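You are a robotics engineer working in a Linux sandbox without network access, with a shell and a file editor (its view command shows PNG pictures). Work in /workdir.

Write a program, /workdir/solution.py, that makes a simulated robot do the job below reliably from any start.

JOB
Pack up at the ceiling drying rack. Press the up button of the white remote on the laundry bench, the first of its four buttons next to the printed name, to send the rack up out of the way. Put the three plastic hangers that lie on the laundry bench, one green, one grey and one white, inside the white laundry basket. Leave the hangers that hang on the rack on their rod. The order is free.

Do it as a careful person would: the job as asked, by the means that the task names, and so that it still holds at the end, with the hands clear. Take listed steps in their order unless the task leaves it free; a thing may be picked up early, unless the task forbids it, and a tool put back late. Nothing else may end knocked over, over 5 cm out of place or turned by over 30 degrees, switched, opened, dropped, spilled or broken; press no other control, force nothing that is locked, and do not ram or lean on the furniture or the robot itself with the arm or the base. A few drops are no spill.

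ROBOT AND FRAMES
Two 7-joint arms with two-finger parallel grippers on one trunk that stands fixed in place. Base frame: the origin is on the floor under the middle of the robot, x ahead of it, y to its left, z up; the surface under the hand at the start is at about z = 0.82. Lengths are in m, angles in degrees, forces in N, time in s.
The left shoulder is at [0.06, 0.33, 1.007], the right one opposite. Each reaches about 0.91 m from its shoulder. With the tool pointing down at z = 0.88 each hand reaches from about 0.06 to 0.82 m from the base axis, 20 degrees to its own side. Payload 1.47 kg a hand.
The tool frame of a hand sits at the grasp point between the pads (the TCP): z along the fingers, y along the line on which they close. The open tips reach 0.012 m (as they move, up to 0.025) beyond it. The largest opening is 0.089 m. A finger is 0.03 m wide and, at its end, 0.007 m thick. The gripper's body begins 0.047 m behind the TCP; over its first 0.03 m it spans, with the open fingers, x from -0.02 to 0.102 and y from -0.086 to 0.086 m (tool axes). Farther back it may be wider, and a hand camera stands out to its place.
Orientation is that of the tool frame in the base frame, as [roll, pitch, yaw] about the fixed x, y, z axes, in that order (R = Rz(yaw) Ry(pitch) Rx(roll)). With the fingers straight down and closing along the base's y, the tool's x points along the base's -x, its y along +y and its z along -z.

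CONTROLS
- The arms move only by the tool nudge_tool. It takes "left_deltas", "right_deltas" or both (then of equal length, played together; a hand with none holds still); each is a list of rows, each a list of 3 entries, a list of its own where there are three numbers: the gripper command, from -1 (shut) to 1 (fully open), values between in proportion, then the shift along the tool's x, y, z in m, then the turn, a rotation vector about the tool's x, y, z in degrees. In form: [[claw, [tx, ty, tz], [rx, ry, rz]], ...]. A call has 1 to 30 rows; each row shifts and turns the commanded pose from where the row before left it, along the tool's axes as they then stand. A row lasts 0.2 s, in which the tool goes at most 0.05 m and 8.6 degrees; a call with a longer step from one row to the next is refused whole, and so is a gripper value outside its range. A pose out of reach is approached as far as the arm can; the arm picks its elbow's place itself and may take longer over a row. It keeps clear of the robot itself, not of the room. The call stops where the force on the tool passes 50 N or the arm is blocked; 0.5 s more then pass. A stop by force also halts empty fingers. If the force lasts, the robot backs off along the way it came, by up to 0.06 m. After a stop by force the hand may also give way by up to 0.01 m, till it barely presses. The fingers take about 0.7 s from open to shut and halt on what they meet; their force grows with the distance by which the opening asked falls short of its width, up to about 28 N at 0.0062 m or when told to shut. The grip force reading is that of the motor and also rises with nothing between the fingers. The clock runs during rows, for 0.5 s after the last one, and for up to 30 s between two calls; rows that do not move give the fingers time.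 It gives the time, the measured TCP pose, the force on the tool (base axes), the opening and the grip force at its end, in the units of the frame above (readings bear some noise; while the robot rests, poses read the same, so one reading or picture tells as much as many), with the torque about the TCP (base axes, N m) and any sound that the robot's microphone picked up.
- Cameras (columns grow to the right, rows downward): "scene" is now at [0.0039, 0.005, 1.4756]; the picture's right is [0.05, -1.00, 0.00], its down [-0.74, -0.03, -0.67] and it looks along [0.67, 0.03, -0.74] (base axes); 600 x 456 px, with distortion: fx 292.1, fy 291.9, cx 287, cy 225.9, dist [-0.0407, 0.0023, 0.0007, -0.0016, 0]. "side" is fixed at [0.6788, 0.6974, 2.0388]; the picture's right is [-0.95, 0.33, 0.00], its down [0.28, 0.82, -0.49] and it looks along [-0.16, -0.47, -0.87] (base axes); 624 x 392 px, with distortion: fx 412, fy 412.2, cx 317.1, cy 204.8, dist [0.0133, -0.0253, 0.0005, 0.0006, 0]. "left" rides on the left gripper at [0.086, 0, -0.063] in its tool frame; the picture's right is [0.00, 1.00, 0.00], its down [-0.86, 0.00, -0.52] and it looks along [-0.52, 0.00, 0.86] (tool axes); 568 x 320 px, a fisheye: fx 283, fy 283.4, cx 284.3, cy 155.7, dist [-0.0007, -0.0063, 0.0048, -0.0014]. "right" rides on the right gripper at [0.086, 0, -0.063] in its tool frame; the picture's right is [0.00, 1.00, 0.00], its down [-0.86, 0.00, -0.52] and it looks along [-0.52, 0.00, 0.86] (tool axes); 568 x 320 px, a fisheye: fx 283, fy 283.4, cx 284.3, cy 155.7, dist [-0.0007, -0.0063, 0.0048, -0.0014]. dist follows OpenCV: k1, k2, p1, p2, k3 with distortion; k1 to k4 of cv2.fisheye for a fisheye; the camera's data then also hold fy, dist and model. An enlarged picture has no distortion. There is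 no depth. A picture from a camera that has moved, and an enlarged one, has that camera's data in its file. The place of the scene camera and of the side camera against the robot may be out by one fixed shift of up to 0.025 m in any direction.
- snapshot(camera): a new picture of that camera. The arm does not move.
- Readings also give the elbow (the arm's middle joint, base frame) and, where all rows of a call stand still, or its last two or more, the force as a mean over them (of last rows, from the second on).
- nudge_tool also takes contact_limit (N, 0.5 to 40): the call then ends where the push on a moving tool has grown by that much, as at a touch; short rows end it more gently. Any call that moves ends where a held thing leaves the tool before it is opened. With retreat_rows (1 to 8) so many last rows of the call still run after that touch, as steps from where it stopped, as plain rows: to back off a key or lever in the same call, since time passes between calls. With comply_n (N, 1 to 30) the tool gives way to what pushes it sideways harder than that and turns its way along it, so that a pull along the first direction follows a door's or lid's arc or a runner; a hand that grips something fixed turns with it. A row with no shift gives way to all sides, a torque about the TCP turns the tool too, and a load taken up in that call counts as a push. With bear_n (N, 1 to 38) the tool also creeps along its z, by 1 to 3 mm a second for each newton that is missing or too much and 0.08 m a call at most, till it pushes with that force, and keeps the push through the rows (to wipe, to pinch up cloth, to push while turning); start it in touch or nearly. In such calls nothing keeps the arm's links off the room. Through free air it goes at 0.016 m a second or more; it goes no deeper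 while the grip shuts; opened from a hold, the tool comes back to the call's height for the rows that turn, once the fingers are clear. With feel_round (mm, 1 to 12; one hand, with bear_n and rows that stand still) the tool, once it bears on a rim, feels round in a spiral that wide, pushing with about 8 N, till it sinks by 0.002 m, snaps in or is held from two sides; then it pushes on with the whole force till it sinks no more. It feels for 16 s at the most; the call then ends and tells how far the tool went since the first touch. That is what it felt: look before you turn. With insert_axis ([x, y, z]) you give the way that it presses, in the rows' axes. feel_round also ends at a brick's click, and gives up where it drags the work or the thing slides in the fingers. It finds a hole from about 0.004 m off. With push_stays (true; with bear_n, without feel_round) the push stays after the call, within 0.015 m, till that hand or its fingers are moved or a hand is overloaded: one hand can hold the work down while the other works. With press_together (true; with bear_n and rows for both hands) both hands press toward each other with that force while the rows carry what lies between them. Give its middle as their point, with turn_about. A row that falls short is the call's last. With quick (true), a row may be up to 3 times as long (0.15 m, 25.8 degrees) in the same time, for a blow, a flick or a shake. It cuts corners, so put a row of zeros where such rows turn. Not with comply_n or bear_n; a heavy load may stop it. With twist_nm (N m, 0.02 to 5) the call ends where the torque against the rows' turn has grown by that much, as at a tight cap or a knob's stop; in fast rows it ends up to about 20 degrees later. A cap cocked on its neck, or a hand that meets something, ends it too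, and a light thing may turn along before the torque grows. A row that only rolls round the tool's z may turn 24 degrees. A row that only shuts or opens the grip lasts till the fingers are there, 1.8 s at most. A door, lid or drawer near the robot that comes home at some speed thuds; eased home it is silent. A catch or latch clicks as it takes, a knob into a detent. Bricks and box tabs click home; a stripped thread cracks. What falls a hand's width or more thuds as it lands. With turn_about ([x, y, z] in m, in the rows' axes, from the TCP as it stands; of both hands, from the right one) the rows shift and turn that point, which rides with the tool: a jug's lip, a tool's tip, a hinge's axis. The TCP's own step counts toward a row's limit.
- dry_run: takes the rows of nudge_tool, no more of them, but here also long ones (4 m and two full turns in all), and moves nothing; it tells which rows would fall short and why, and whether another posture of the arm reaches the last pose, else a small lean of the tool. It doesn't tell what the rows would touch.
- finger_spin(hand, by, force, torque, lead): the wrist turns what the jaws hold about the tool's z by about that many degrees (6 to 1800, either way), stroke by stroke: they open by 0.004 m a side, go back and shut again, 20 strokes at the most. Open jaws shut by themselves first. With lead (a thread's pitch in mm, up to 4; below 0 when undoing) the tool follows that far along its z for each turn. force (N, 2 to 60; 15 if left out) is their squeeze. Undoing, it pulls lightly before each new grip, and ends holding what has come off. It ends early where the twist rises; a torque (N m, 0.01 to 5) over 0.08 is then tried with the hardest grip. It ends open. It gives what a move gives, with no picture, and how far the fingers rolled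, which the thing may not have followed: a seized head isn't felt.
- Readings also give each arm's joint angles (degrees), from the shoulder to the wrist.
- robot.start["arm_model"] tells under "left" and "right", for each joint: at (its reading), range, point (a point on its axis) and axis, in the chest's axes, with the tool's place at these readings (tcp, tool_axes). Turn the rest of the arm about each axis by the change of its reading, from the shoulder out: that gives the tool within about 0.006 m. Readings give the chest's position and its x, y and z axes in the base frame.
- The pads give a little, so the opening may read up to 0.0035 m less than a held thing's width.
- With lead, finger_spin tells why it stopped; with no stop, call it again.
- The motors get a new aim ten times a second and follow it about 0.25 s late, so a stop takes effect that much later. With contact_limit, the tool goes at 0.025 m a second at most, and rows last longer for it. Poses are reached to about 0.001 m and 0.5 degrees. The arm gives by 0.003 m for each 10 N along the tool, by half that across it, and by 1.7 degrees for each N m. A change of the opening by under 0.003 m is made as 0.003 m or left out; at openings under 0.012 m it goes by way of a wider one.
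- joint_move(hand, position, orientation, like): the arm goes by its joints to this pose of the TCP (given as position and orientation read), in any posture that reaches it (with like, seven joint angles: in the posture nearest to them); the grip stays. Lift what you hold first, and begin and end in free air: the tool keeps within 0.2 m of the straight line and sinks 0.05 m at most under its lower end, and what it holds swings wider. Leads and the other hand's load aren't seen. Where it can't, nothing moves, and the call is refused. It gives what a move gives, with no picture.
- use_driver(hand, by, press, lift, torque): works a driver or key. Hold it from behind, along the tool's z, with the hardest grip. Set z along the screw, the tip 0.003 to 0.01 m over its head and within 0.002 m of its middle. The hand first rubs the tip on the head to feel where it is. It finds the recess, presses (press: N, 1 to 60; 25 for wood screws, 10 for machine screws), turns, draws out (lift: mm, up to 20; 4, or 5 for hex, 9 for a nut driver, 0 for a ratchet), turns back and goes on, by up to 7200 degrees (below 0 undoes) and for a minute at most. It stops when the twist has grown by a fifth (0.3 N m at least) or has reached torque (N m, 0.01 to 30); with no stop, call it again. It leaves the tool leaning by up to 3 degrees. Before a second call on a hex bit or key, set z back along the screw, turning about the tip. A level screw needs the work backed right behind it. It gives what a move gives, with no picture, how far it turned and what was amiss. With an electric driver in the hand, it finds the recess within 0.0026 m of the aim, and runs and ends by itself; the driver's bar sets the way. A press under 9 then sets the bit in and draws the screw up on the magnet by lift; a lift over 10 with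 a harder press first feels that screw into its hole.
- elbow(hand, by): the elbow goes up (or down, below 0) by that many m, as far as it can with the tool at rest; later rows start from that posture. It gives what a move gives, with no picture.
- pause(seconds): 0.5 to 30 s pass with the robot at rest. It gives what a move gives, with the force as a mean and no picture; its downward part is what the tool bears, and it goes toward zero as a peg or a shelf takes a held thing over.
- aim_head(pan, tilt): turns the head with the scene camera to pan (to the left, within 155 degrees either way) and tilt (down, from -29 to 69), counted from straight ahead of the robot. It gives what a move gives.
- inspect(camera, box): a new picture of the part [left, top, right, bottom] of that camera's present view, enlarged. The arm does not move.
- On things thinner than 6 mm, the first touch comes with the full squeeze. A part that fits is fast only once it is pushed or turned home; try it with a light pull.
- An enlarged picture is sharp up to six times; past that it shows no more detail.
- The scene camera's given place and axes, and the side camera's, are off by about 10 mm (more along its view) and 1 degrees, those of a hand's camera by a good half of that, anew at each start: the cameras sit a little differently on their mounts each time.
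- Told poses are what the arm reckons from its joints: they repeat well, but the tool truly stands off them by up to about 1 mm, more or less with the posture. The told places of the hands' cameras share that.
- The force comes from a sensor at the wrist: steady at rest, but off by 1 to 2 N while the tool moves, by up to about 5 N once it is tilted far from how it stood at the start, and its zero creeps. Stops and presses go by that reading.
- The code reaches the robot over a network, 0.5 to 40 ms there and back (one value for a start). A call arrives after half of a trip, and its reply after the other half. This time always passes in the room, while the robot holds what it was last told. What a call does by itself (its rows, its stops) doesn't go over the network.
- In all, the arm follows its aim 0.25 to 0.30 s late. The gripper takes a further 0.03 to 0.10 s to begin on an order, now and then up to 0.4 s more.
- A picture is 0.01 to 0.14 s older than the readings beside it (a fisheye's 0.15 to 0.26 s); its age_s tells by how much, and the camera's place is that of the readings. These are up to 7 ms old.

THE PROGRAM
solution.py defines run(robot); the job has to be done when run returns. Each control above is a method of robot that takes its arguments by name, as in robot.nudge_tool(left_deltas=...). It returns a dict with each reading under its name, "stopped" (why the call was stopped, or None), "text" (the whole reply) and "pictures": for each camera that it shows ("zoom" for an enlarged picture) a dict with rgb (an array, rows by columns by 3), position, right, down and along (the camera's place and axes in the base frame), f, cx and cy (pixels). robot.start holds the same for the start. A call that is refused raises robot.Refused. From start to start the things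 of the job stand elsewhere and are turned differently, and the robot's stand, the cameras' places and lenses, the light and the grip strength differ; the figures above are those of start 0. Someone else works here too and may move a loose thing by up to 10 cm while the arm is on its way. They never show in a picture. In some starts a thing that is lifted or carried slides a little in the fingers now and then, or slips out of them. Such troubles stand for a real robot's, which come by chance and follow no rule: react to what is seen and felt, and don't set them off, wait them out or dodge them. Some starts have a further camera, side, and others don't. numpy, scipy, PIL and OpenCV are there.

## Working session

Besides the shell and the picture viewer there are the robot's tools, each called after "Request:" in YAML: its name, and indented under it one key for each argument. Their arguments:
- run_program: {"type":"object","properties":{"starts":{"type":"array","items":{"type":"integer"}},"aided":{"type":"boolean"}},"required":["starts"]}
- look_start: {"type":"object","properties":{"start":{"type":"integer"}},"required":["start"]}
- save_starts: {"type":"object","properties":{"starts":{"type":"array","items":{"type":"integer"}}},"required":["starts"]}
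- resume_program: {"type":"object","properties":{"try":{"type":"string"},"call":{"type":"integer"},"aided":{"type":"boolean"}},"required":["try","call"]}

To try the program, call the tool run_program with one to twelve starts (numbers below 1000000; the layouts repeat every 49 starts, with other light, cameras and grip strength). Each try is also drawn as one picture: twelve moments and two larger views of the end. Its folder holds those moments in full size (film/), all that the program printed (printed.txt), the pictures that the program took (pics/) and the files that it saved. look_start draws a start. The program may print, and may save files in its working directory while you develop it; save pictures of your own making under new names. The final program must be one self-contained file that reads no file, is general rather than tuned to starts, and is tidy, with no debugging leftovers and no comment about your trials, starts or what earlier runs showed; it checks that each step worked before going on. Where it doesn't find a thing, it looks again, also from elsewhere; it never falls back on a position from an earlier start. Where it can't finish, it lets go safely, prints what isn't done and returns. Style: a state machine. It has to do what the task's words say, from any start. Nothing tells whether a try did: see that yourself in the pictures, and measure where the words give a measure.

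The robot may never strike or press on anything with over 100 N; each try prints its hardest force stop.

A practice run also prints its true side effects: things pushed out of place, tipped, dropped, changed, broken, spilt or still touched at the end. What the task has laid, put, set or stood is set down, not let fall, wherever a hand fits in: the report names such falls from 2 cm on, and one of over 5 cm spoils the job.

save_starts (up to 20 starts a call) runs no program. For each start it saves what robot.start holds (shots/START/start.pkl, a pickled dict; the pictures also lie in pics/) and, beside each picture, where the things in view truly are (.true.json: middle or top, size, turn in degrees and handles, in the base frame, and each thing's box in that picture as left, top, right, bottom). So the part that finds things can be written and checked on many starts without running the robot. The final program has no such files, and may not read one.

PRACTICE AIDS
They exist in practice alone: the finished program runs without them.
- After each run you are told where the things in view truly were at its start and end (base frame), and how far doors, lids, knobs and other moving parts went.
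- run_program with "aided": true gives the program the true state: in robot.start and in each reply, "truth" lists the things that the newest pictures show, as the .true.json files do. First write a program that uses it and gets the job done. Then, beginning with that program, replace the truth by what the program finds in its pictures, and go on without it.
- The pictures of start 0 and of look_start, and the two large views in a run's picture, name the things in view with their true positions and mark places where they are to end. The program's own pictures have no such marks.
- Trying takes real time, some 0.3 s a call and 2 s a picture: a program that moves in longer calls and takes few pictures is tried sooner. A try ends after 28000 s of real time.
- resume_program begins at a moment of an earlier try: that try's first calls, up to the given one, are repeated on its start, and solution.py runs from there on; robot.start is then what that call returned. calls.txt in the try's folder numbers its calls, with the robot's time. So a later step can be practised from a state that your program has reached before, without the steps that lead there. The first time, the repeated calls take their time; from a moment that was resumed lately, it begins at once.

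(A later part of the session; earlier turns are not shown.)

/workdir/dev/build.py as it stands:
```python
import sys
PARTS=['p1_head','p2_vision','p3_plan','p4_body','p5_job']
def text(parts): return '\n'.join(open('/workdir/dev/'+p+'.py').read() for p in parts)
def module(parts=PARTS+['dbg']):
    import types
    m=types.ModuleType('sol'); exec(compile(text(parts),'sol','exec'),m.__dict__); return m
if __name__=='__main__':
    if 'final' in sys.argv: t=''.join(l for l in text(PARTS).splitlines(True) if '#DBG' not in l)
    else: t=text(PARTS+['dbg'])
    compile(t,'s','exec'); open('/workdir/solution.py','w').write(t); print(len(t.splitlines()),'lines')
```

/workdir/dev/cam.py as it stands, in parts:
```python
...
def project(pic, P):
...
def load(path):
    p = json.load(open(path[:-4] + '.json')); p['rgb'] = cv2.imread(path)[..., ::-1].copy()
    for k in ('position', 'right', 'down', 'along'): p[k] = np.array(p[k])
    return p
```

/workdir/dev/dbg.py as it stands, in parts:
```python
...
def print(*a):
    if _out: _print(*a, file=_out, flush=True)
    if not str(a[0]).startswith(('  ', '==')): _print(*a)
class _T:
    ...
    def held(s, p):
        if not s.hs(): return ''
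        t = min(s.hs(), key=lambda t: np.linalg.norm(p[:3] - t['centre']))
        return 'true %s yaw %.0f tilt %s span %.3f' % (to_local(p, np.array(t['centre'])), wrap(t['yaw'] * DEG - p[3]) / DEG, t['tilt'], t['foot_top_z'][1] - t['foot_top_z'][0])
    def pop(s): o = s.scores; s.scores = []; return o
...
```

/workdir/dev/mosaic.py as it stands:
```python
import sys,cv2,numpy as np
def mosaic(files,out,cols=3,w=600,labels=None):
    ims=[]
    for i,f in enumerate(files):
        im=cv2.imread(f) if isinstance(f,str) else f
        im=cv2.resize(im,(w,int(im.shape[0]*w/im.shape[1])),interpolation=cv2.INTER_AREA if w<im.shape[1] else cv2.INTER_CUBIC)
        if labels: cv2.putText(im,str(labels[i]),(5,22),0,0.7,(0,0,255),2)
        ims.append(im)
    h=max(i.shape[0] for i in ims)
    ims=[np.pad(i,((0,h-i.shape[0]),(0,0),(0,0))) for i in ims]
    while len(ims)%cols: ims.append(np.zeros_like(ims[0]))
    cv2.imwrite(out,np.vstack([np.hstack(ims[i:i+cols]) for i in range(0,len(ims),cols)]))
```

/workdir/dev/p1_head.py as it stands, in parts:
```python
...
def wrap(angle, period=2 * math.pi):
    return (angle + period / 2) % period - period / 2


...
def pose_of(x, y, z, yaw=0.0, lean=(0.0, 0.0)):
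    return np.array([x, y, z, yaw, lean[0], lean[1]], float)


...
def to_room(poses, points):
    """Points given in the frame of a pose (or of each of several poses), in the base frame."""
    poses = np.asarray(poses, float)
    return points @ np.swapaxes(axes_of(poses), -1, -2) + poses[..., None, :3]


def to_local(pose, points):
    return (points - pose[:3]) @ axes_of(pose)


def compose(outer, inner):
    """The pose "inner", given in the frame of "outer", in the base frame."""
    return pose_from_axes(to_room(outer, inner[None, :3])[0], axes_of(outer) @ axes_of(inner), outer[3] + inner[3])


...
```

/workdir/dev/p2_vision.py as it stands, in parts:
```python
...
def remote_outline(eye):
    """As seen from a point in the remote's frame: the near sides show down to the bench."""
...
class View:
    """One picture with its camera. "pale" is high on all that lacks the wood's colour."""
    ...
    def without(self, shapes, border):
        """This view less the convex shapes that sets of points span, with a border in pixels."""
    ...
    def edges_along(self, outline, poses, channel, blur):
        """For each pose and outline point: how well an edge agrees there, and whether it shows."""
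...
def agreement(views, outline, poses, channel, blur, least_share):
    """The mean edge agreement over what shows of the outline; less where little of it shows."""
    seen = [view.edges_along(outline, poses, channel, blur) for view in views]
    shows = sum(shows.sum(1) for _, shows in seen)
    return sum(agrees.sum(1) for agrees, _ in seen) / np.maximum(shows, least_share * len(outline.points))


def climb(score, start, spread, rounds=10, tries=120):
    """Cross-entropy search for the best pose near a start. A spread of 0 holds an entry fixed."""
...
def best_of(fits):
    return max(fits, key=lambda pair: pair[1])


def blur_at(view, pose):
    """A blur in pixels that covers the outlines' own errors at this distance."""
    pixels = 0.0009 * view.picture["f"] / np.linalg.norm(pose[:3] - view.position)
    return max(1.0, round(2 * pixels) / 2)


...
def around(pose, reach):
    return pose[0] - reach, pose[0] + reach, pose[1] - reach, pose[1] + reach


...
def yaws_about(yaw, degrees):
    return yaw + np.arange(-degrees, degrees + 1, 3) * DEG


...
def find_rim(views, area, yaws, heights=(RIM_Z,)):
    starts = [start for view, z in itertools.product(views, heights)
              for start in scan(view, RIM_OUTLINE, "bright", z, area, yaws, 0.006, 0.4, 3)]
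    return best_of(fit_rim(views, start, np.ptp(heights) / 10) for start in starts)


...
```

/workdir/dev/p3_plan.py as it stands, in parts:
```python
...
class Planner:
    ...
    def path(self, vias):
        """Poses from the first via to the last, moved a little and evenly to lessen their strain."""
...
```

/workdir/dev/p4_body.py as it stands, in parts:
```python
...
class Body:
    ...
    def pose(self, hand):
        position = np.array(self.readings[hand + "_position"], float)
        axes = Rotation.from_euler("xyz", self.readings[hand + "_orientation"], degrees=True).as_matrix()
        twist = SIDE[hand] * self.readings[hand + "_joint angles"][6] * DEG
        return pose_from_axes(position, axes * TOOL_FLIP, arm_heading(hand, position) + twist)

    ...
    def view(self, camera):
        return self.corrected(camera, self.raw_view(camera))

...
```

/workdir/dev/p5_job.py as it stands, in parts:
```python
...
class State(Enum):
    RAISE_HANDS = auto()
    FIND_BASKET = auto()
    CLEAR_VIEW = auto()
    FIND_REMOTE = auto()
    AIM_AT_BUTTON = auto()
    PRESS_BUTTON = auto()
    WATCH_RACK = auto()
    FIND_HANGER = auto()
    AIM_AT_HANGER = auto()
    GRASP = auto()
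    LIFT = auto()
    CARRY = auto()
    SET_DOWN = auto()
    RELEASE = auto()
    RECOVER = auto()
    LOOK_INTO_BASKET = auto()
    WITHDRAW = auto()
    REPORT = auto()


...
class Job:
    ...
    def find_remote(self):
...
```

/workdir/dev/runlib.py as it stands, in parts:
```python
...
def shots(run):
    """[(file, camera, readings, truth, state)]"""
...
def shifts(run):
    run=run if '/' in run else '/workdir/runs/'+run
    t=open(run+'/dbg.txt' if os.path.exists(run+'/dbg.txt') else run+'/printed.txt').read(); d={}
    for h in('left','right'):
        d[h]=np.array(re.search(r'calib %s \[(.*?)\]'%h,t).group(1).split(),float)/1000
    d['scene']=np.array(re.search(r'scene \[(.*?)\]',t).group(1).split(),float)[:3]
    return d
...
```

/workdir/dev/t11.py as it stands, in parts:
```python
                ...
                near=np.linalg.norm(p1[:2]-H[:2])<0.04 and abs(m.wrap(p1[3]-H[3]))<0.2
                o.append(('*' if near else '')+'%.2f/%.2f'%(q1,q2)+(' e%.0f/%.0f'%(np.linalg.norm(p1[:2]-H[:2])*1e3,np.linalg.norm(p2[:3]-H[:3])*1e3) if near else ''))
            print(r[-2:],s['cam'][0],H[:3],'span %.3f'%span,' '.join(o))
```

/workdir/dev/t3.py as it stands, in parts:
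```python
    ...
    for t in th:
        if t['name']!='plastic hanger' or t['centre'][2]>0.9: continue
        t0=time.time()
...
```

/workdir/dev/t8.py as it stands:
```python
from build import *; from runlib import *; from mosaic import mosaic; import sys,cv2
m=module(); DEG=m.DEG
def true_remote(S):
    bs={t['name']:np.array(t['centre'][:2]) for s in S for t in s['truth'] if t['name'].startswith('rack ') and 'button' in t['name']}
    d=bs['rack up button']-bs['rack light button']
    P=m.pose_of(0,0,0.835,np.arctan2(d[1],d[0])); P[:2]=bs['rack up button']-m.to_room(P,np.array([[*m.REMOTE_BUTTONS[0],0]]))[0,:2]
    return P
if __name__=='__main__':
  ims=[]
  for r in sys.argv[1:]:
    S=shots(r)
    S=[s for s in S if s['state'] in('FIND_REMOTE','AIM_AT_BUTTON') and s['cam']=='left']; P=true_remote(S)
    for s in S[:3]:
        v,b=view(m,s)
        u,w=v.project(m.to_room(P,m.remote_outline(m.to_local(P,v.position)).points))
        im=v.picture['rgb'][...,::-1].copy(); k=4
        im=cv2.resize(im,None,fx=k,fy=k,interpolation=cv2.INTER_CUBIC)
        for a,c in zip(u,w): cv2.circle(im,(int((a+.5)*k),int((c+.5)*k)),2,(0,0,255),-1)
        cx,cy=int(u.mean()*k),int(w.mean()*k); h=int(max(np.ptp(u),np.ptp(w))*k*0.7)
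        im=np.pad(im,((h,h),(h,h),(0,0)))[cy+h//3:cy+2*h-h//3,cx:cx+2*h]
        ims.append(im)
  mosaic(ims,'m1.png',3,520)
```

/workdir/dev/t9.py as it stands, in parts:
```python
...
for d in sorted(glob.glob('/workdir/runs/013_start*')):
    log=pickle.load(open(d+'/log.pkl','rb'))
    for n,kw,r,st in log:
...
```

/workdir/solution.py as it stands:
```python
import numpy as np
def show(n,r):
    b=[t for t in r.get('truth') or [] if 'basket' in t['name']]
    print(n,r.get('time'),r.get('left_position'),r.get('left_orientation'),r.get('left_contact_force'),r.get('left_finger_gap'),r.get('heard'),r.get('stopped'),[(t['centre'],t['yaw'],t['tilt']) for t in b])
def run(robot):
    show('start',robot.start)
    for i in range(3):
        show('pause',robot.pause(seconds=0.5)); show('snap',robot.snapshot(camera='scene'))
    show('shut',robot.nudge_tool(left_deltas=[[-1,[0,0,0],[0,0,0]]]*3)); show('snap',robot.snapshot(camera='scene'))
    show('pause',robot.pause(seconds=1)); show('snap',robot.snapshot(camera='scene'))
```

```bash
cd /workdir/dev; cat > t16.py <<'E'
from build import *; from runlib import *; import sys,cv2,glob
from t8 import true_remote
m=module(); DEG=m.DEG
runs=[os.path.basename(d) for d in sorted(glob.glob('/workdir/runs/01[234]_*')) if os.path.exists(d+'/log.pkl')]
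for r in runs:
    try: S=shots(r); shifts(r)
    except Exception as e: print(r,'skip',e); continue
    S=[s for s in S if s['state'] in('FIND_REMOTE','AIM_AT_BUTTON') and s['cam']=='left']
    try: P=true_remote(S)
    except Exception: continue
    out=[]
    for s in S[:3]:
        v,b=view(m,s)
        p,sc=m.find_remote(v,m.around(P,0.13))
        o=m.remote_outline(m.to_local(p,v.position)); nb=len(o.points)-4*12
        parts=[]
        for ch in('white','pale','bright'):
            a,sh=v.edges_along(o,p,ch,m.blur_at(v,p))
            parts.append('%.2f/%.2f'%(a[0,:nb].sum()/max(sh[0,:nb].sum(),1),a[0,nb:].sum()/max(sh[0,nb:].sum(),1)))
        body=m.to_room(P,np.array([[x*0.075,y*0.03,z] for x in(-1,1) for y in(-1,1) for z in(0,-0.015)]))
        _,f=m.find_remote(v.without([body],2),m.around(P,0.13))
        out.append('%.2f f%.2f [%s] e%.1f,%.1f'%(sc,f,' '.join(parts),*((p-P)[:2]*1000)))
    print(r,' | '.join(out))
E
python t16.py
```

```text
013_start11 0.36 f0.36 [0.45/0.20 0.24/0.12 0.43/0.20] e-0.0,118.0 | 0.41 f0.32 [0.57/0.86 0.76/-0.41 0.45/0.86] e-0.2,4.2 | 0.81 f0.32 [0.79/0.83 0.83/-0.37 0.71/0.84] e-0.7,4.2
013_start16 0.46 f0.38 [0.71/0.85 0.85/-0.35 0.60/0.85] e5.2,2.4 | 0.50 f0.34 [0.80/0.84 0.84/-0.35 0.69/0.84] e3.7,2.8 | 0.83 f0.36 [0.83/0.84 0.84/-0.28 0.76/0.85] e3.7,6.3
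013_start17 0.76 f0.26 [0.74/0.78 0.84/-0.27 0.64/0.78] e-1.2,0.8 | 0.84 f0.28 [0.83/0.87 0.81/-0.30 0.79/0.87] e0.7,1.8 | 0.73 f0.25 [0.64/0.82 0.65/-0.33 0.59/0.83] e0.5,2.6
013_start18 0.77 f0.37 [0.73/0.85 0.85/-0.58 0.62/0.85] e-4.0,0.2 | 0.71 f0.26 [0.65/0.84 0.57/-0.54 0.62/0.84] e-0.7,1.7 | 0.78 f0.25 [0.78/0.79 0.72/-0.44 0.75/0.79] e0.1,0.6
013_start19 0.72 f0.30 [0.67/0.80 0.83/-0.49 0.56/0.80] e0.3,7.1 | 0.83 f0.37 [0.82/0.84 0.79/-0.46 0.78/0.85] e-0.0,2.3 | 0.81 f0.34 [0.80/0.79 0.75/-0.36 0.76/0.79] e0.5,1.5
013_start2 0.79 f0.38 [0.75/0.88 0.84/-0.38 0.66/0.88] e-0.9,-4.6 | 0.74 f0.29 [0.70/0.82 0.74/-0.37 0.65/0.82] e-0.7,-1.0 | 0.76 f0.22 [0.73/0.77 0.71/-0.34 0.68/0.78] e-0.3,0.1
013_start20 0.78 f0.36 [0.74/0.86 0.83/-0.52 0.65/0.87] e-0.9,2.6 | 0.70 f0.34 [0.62/0.84 0.64/-0.49 0.57/0.84] e-0.5,1.5 | 0.74 f0.37 [0.70/0.81 0.64/-0.34 0.67/0.81] e-0.0,0.9
013_start22 0.68 f0.31 [0.59/0.81 0.81/-0.02 0.49/0.81] e-3.0,1.6 | 0.61 f0.32 [0.51/0.80 0.57/-0.09 0.44/0.81] e-0.6,3.4 | 0.70 f0.31 [0.62/0.85 0.80/-0.11 0.51/0.85] e-3.0,2.0
013_start3 0.77 f0.39 [0.73/0.83 0.83/-0.38 0.61/0.83] e0.3,8.1 | 0.71 f0.38 [0.64/0.84 0.73/-0.36 0.57/0.84] e-0.2,4.5 | 0.65 f0.28 [0.60/0.81 0.62/-0.35 0.55/0.81] e0.1,2.7
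013_start5 0.74 f0.39 [0.67/0.86 0.81/-0.30 0.57/0.86] e-4.8,6.9 | 0.82 f0.37 [0.80/0.84 0.80/-0.27 0.75/0.84] e-1.8,0.4 | 0.79 f0.32 [0.81/0.76 0.81/-0.25 0.77/0.76] e-1.2,0.4
013_start6 0.75 f0.35 [0.71/0.85 0.83/-0.31 0.60/0.85] e-2.6,4.0 | 0.78 f0.37 [0.75/0.85 0.81/-0.41 0.66/0.85] e-0.3,1.8 | 0.70 f0.34 [0.66/0.83 0.66/-0.32 0.61/0.83] e1.2,2.0
013_start9 0.77 f0.31 [0.73/0.85 0.80/-0.16 0.66/0.85] e-1.0,1.8 | 0.83 f0.32 [0.83/0.84 0.82/-0.29 0.78/0.85] e-0.4,0.5 | 0.76 f0.31 [0.75/0.78 0.73/-0.27 0.69/0.79] e-0.5,0.1
014_start22 0.81 f0.32 [0.79/0.84 0.84/-0.24 0.71/0.84] e-3.1,1.7 | 0.83 f0.34 [0.81/0.85 0.78/-0.12 0.78/0.85] e-0.2,0.6 | 0.63 f0.33 [0.54/0.79 0.55/-0.17 0.49/0.80] e0.1,2.8
014_start23 skip 'NoneType' object has no attribute 'group'
014_start6 0.80 f0.31 [0.80/0.80 0.83/-0.24 0.73/0.80] e-5.7,4.1 | 0.82 f0.38 [0.80/0.86 0.82/-0.39 0.74/0.86] e0.1,0.6 | 0.71 f0.34 [0.64/0.82 0.65/-0.34 0.60/0.82] e0.5,2.0
014_start8 skip 'NoneType' object has no attribute 'group'
```

```bash
cd /workdir/dev; cat t14.py | head -40; cat > t17.py <<'E'
from build import *; from runlib import *; import sys,cv2,glob
m=module(); DEG=m.DEG
runs=[os.path.basename(d) for d in sorted(glob.glob('/workdir/runs/01[34]_*')) if os.path.exists(d+'/log.pkl')]
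import pickle
items=[]
for r in runs:
    try: S=shots(r); shifts(r)
    except Exception as e: continue
    for s in S:
        if s['cam']=='scene' or s['state'] not in('CARRY','SET_DOWN','LOWER','LIFT'): continue
        v,b=view(m,s); hp=b.pose(s['cam'])
        hs=[t for t in s['truth'] if t['name']=='plastic hanger' and np.linalg.norm(np.array(t['centre'])-hp[:3])<0.13]
        if not hs or not 0.01<b.gap(s['cam'])<0.017: continue
        t=hs[0]; c=m.to_local(hp,np.array(t['centre'])); yaw=m.wrap(t['yaw']*DEG-hp[3])
        items.append((r,s,hp,c,yaw,t))
print(len(items))
def agree(v,poses,blur,mode):
    O=m.HANGER_OUTLINE
    if mode in('pale','bright','white'): return m.agreement([v],O,poses,mode,blur,0.35)
    a,sh=v.edges_along(O,poses,'pale',blur); b,_=v.edges_along(O,poses,'bright',blur)
    x={'abs':np.maximum(abs(a),abs(b)),'max':np.maximum(a,b),'absb':abs(b),'sum':(abs(a)+abs(b))/2}[mode]
    return x.sum(1)/np.maximum(sh.sum(1),0.35*len(O.points))
res={}
for r,s,hp,c,yaw,t in items:
    v,b=view(m,s)
    y0=min([-15,-165,15,165],key=lambda y:abs(m.wrap(y*DEG-yaw)))*DEG
    held=m.pose_of(0.095*np.sign(c[0]),0,-0.023,y0)
    line=''
    for mode in('pale','bright','abs','sum'):
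        fp=m.compose(m.pose_of(0,0,m.GRASP_HEIGHT),held)
        sw=np.array([m.compose(hp,m.compose(m.pose_of(0,0,-m.GRASP_HEIGHT,0,(0,a)),fp)) for a in np.arange(-30,31,1.5)*DEG])
        p=sw[agree(v,sw,3.0,mode).argmax()]; bl=m.blur_at(v,p)
        for blur,share in((2*bl,1),(bl,.3)):
            p=m.climb(lambda P:agree(v,P,blur,mode),p,share*np.array([0.003,0.003,0.002,0.02,0.02,0.02]),rounds=7)
        sc=agree(v,p,bl,mode)[0]; low=m.to_room(p,m.HANGER_POINTS)[:,2].min()-0.003-t['foot_top_z'][0]
        res.setdefault(mode,[]).append((sc,low*1000,np.linalg.norm(p[:3]-t['centre'])*1000))
        line+=' | %s %.2f low %+.0f'%(mode,sc,low*1000)
    print(r,s['f'][-13:],s['state'],'droop %.0f'%(1000*(hp[2]-0.026-t['foot_top_z'][0])),line)
for k,x in res.items():
    x=np.array(x); print(k,'score',np.percentile(x[:,0],[0,10,50]),'low err',np.percentile(abs(x[:,1]),[50,80,90,100]),'c',np.percentile(x[:,2],[50,90,100]))
E
python t17.py > /tmp/t17.txt; tail -4 /tmp/t17.txt; head -1 /tmp/t17.txt; awk '{for(i=1;i<=NF;i++) if($i=="low" && ($(i+1)>18||$(i+1)<-18)){print;break}}' /tmp/t17.txt | head -50
```

```text
from build import *; from data import *; import sys,time,itertools
from scipy.spatial.transform import Rotation
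m=module(['p1_head','p2_vision','dbg']); DEG=m.DEG
def new(view,P):
    steps=np.arange(-0.018,0.019,0.003)
    poses=P+np.pad(np.array(list(itertools.product(steps,repeat=3))),((0,0),(0,3)))
    sc=m.agreement([view],m.FINGER_OUTLINE,poses,'bright',4.0,1.0)
    fits=[m.fit([view],m.FINGER_OUTLINE,'bright',p,[0.0015]*3+[0]*3,1.0) for p in poses[np.argsort(-sc)[:4]]]
    pose,score=m.best_of(fits)
    return -m.to_local(P,pose[:3]),score
Q=[];Sh=[]
for n in starts():
    s,th=get(n)
    for h in m.HANDS:
        ax=Rotation.from_euler('xyz',s[h+'_orientation'],degrees=True).as_matrix()*m.TOOL_FLIP
        P=m.pose_from_axes(np.array(s[h+'_position']),ax); v=m.View(s['pictures'][h])
        a,qa=m.hand_camera_shift(v,P); t0=time.time(); b,qb=new(v,P); dt=time.time()-t0
        Q.append(qb); Sh.append(b)
        if np.abs(a-b).max()>0.001 or qb<0.7: print(n,h,a*1000,'%.2f'%qa,b*1000,'%.2f %.1fs'%(qb,dt))
print(np.sort(Q)[:20],np.abs(Sh).max(0),np.std(Sh,0))
pale score [0.145 0.35  0.459] low err [ 4.945  9.265 11.732 97.796] c [ 6.854 12.497 35.284]
bright score [0.299 0.363 0.54 ] low err [ 6.045 10.442 12.722 28.144] c [ 8.336 12.523 17.764]
abs score [0.436 0.585 0.68 ] low err [  6.236  11.108  21.494 103.514] c [ 7.242 13.821 50.234]
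sum score [0.324 0.429 0.537] low err [  6.362  12.267  16.656 103.135] c [ 7.535 13.274 47.289]
84
013_start16 075_right.png LIFT droop -0  | pale 0.65 low -5 | bright 0.50 low -28 | abs 0.72 low -2 | sum 0.60 low -2
013_start16 099_right.png LIFT droop -0  | pale 0.65 low -12 | bright 0.49 low -20 | abs 0.69 low -29 | sum 0.58 low -19
013_start17 064_right.png LIFT droop -0  | pale 0.59 low -9 | bright 0.59 low -3 | abs 0.74 low -26 | sum 0.64 low -23
013_start17 088_right.png LIFT droop -1  | pale 0.63 low -12 | bright 0.63 low -4 | abs 0.58 low -37 | sum 0.66 low -22
013_start2 069_right.png CARRY droop 17  | pale 0.47 low -2 | bright 0.51 low -13 | abs 0.58 low -22 | sum 0.42 low -23
013_start2 092_right.png CARRY droop 52  | pale 0.44 low +3 | bright 0.47 low -7 | abs 0.56 low -19 | sum 0.42 low -21
013_start20 087_right.png CARRY droop 98  | pale 0.46 low +17 | bright 0.60 low +9 | abs 0.74 low +21 | sum 0.58 low +6
013_start5 089_right.png LIFT droop -0  | pale 0.59 low -9 | bright 0.57 low -11 | abs 0.61 low -23 | sum 0.57 low -9
013_start6 064_right.png LIFT droop 0  | pale 0.18 low -98 | bright 0.36 low -28 | abs 0.71 low -1 | sum 0.56 low -3
013_start6 069_right.png CARRY droop 38  | pale 0.41 low +29 | bright 0.30 low +11 | abs 0.61 low +23 | sum 0.50 low +14
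013_start9 /044_left.png CARRY droop 31  | pale 0.49 low +2 | bright 0.70 low +2 | abs 0.59 low -23 | sum 0.54 low -8
013_start9 064_right.png LIFT droop 1  | pale 0.48 low -4 | bright 0.51 low -17 | abs 0.71 low -16 | sum 0.55 low -20
013_start9 091_right.png CARRY droop 42  | pale 0.40 low -11 | bright 0.55 low -2 | abs 0.56 low -25 | sum 0.42 low -26
014_start6 092_right.png SET_DOWN droop 11  | pale 0.44 low -5 | bright 0.38 low -14 | abs 0.44 low -104 | sum 0.32 low -103
pale score [0.145 0.35  0.459] low err [ 4.945  9.265 11.732 97.796] c [ 6.854 12.497 35.284]
bright score [0.299 0.363 0.54 ] low err [ 6.045 10.442 12.722 28.144] c [ 8.336 12.523 17.764]
abs score [0.436 0.585 0.68 ] low err [  6.236  11.108  21.494 103.514] c [ 7.242 13.821 50.234]
sum score [0.324 0.429 0.537] low err [  6.362  12.267  16.656 103.135] c [ 7.535 13.274 47.289]
```

```bash
cd /workdir/dev; cat > t18.py <<'E'
from build import *; import runlib,glob,re,cv2,numpy as np
from cam import load
from mosaic import mosaic
m=module(); DEG=m.DEG
ims=[]
for run in ['014_start3','014_start20']:
    t=open('/workdir/runs/'+run+'/dbg.txt').read()
    b=np.array(re.search(r'basket \[(.*?)\]',t).group(1).split(),float); basket=m.pose_of(*b)
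    sh=runlib.shifts(run)['scene']
    for cam,f in (('scene','012_scene'),('left','004_left')):
        v=m.View(load('/workdir/runs/%s/pics/%s.png'%(run,f)))
        v.position=v.position+(sh if cam=='scene' else runlib.shifts(run)['left']*[-1,-1,1])
        k=4; im=cv2.resize(v.picture['rgb'][...,::-1],None,fx=k,fy=k,interpolation=cv2.INTER_CUBIC)
        P=m.RIM_OUTLINE.points
        for pts,col in((P,(0,0,255)),(P[:len(P)//2+6]-[0,0,0.02],(255,0,0))):
            u,w=v.project(m.to_room(basket,pts))
            for a,c in zip(u,w): cv2.circle(im,(int((a+.5)*k),int((c+.5)*k)),2,col,-1)
        u,w=v.project(m.to_room(basket,P))
        x0,x1,y0,y1=[int(q*k) for q in(max(u.min()-15,0),u.max()+15,max(w.min()-15,0),w.max()+25)]
        ims.append(im[y0:y1,x0:x1])
mosaic(ims,'m1.png',2,900)
E
python t18.py
```

```text
(no output)
```

View /workdir/dev/m1.png

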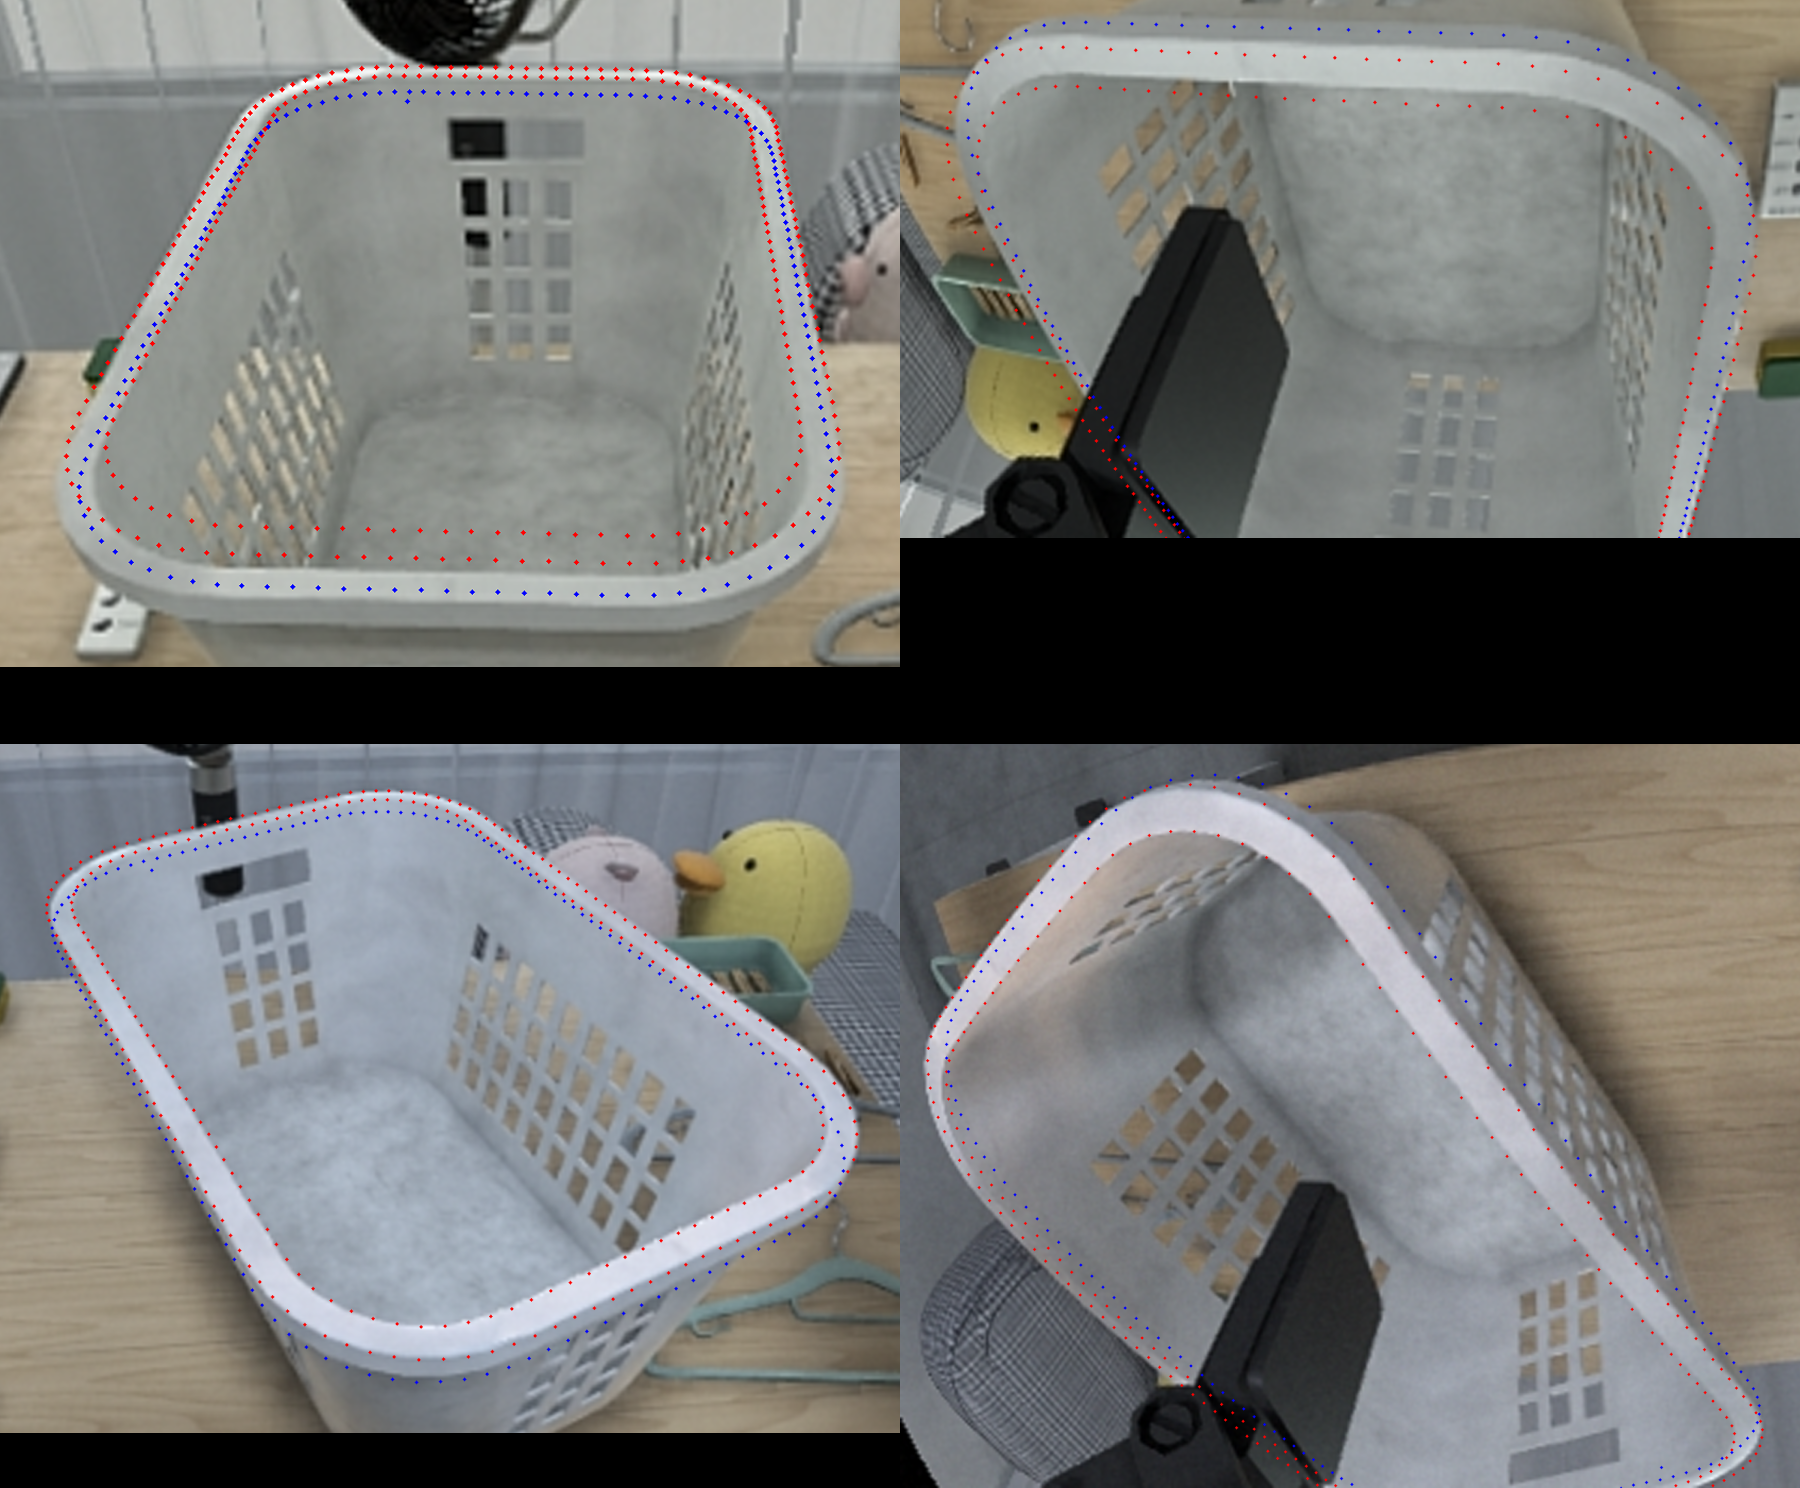

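```bash
cd /workdir/dev; cat > t19.py <<'E'
from build import *; import runlib,glob,re,cv2,numpy as np,time,itertools
from cam import load
m=module(); DEG=m.DEG
runs=[d for d in sorted(glob.glob('/workdir/runs/01[234]_*')) if not d.endswith(('start8','start23'))]
for run in runs:
    t=open(run+'/dbg.txt' if os.path.exists(run+'/dbg.txt') else run+'/printed.txt').read() if (os:=__import__('os')) else 0
    try: b=np.array(re.search(r'basket \[(.*?)\]',t).group(1).split(),float)[:4]
    except Exception: continue
    basket=m.pose_of(*b)
    f=sorted(glob.glob(run+'/pics/*scene.png'))[1]; v=m.View(load(f))
    t0=time.time(); seen,sc=m.find_rim([v],m.around(basket,0.08),m.yaws_about(basket[3],3),m.RIM_Z+np.arange(-3,4)*0.012); t1=time.time()
    sh=np.array(list(itertools.product(np.arange(-10,11)*0.005,repeat=3)))
    poses=basket+np.pad(sh,((0,0),(0,3)))
    a=np.concatenate([m.agreement([v],m.RIM_OUTLINE,poses[i:i+1000],'bright',2.0,0.5) for i in range(0,len(poses),1000)])
    st=poses[np.argsort(-a)[:5]]
    p,s2=m.best_of(m.fit([v],m.RIM_OUTLINE,'bright',q,[0.003,0.003,0.003,0.015,0,0],0.5) for q in st); t2=time.time()
    q,s3=m.best_of(m.fit([v],m.RIM_OUTLINE,'bright',q,[0.004,0.004,0.004,0.015,0.015,0.015],0.5) for q in st)
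    print(run[-11:],(basket-seen)[:4]*1000,'%.2f %.1fs'%(sc,t1-t0),(basket-p)[:4]*1000,'%.2f %.1fs'%(s2,t2-t1),(basket-q)*1000,'%.2f'%s3)
E
python t19.py
```

```text
012_start10 [  1.309 -31.145 -11.652 -19.383] 0.71 1.2s [  1.25  -31.101 -11.433 -19.33 ] 0.71 0.7s [  0.104 -30.68  -10.785 -18.388  -4.427   8.262] 0.73
012_start12 [-12.74   -8.198  -1.418   3.462] 0.74 1.2s [-12.72   -8.089  -1.423   4.226] 0.74 0.7s [-11.049  -8.427  -2.414   4.146   3.522  -5.954] 0.75
012_start13 [  1.653  21.399 -14.347   1.302] 0.69 1.2s [  1.755  21.432 -14.389   1.375] 0.69 0.7s [  0.112  20.569 -12.911  -0.193  11.112   9.505] 0.77
012_start14 [  9.966   5.992 -17.055   7.315] 0.76 1.2s [  9.988   6.012 -17.088   7.279] 0.76 0.7s [  9.904   5.727 -16.954   7.252   4.808  -0.003] 0.76
012_start15 [ -8.596   4.234 -13.672 -13.088] 0.75 1.3s [ -8.656   4.246 -13.643 -13.038] 0.75 0.7s [ -9.04    3.154 -13.65  -14.363  13.211   1.545] 0.77
/012_start7 [-12.662 -17.411 -10.475 -11.32 ] 0.76 1.2s [-12.687 -17.414 -10.437 -10.797] 0.76 0.7s [-13.936 -16.668  -9.664  -9.285  -9.785   5.042] 0.78
013_start11 [-12.03  -14.85   -3.849   2.498] 0.71 1.2s [-12.177 -14.847  -3.735   1.935] 0.71 0.7s [-11.437 -13.346  -4.03    5.121 -19.133  -2.868] 0.78
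013_start16 [-11.753  12.84   -4.178  12.068] 0.75 1.3s [-11.711  12.804  -4.259  12.375] 0.75 0.7s [-11.372  12.711  -4.463  12.966   0.262  -2.376] 0.75
013_start17 [-19.888  -1.829 -21.053 -22.823] 0.60 1.2s [-19.846  -1.792 -21.242 -22.744] 0.60 0.7s [-22.55   -2.627 -20.483 -22.477  16.346  14.042] 0.78
013_start18 [-14.78   -2.776  -7.1   -12.472] 0.63 1.2s [-14.702  -2.736  -7.283 -12.085] 0.63 0.7s [-19.249  -2.645  -6.669 -10.44   -2.027  18.423] 0.73
013_start19 [ -4.944   0.247   2.432 -20.637] 0.72 1.2s [ -4.985   0.175   2.51  -20.377] 0.72 0.7s [ -3.135  -0.129   1.423 -19.294   3.281  -7.885] 0.76
/013_start2 [  9.478 -21.404 -21.592  -5.458] 0.62 1.3s [  9.32  -21.407 -21.441  -5.409] 0.62 0.7s [  6.169 -19.936 -19.748  -3.371 -17.846  14.257] 0.74
013_start20 [-12.723  16.163  -4.9     6.417] 0.64 1.2s [-12.517  16.009  -5.238   6.019] 0.64 0.7s [-11.139  15.756  -6.004  10.592  14.592  -7.313] 0.76
013_start22 [ -2.004  -5.001 -11.055   6.317] 0.70 1.2s [ -1.841  -5.056 -11.124   6.391] 0.70 0.7s [  1.374  -5.57  -12.276   6.158   1.623  -9.05 ] 0.74
/013_start3 [-12.176 -18.599 -35.883 -18.446] 0.51 1.2s [ 14.766 -18.787 -38.089 -19.548] 0.51 0.7s [  8.028 -19.318 -36.419 -18.022   2.483  22.827] 0.77
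/013_start5 [-17.011  11.625  -8.625   2.895] 0.74 1.2s [-17.033  11.611  -8.519   2.929] 0.74 0.7s [-18.094  10.489  -7.797   1.572  12.131   5.107] 0.78
/013_start6 [-18.785  -7.209   1.682 -15.693] 0.77 1.2s [-18.673  -7.226   1.548 -17.092] 0.77 0.7s [-18.836  -7.513   1.681 -16.837   4.182   1.523] 0.78
/013_start9 [-19.338   7.255 -18.996  16.756] 0.73 1.2s [-19.366   7.373 -18.888  16.067] 0.73 0.7s [-21.909   7.395 -16.904  11.925  -5.252   8.751] 0.79
014_start20 [-12.711  15.821  -5.156   3.441] 0.64 1.3s [-12.75   15.956  -4.965   3.789] 0.64 0.7s [-10.994  15.854  -5.981  10.092  13.34   -7.834] 0.76
014_start22 [ -2.446  -5.001 -10.659   2.864] 0.70 1.3s [ -2.38   -5.055 -10.698   2.72 ] 0.70 0.7s [  1.442  -5.514 -12.297   3.918   0.295  -9.347] 0.74
/014_start3 [-11.443 -19.501 -36.12   -7.784] 0.51 1.3s [ 14.752 -19.708 -38.084  -7.717] 0.51 0.6s [  7.882 -20.099 -36.323  -4.107   1.466  22.457] 0.77
/014_start6 [-15.757  -6.288   1.479  -7.135] 0.78 1.1s [-15.645  -6.167   1.384  -6.52 ] 0.78 0.6s [-16.145  -6.791   1.901  -7.301   4.805   2.041] 0.78
```

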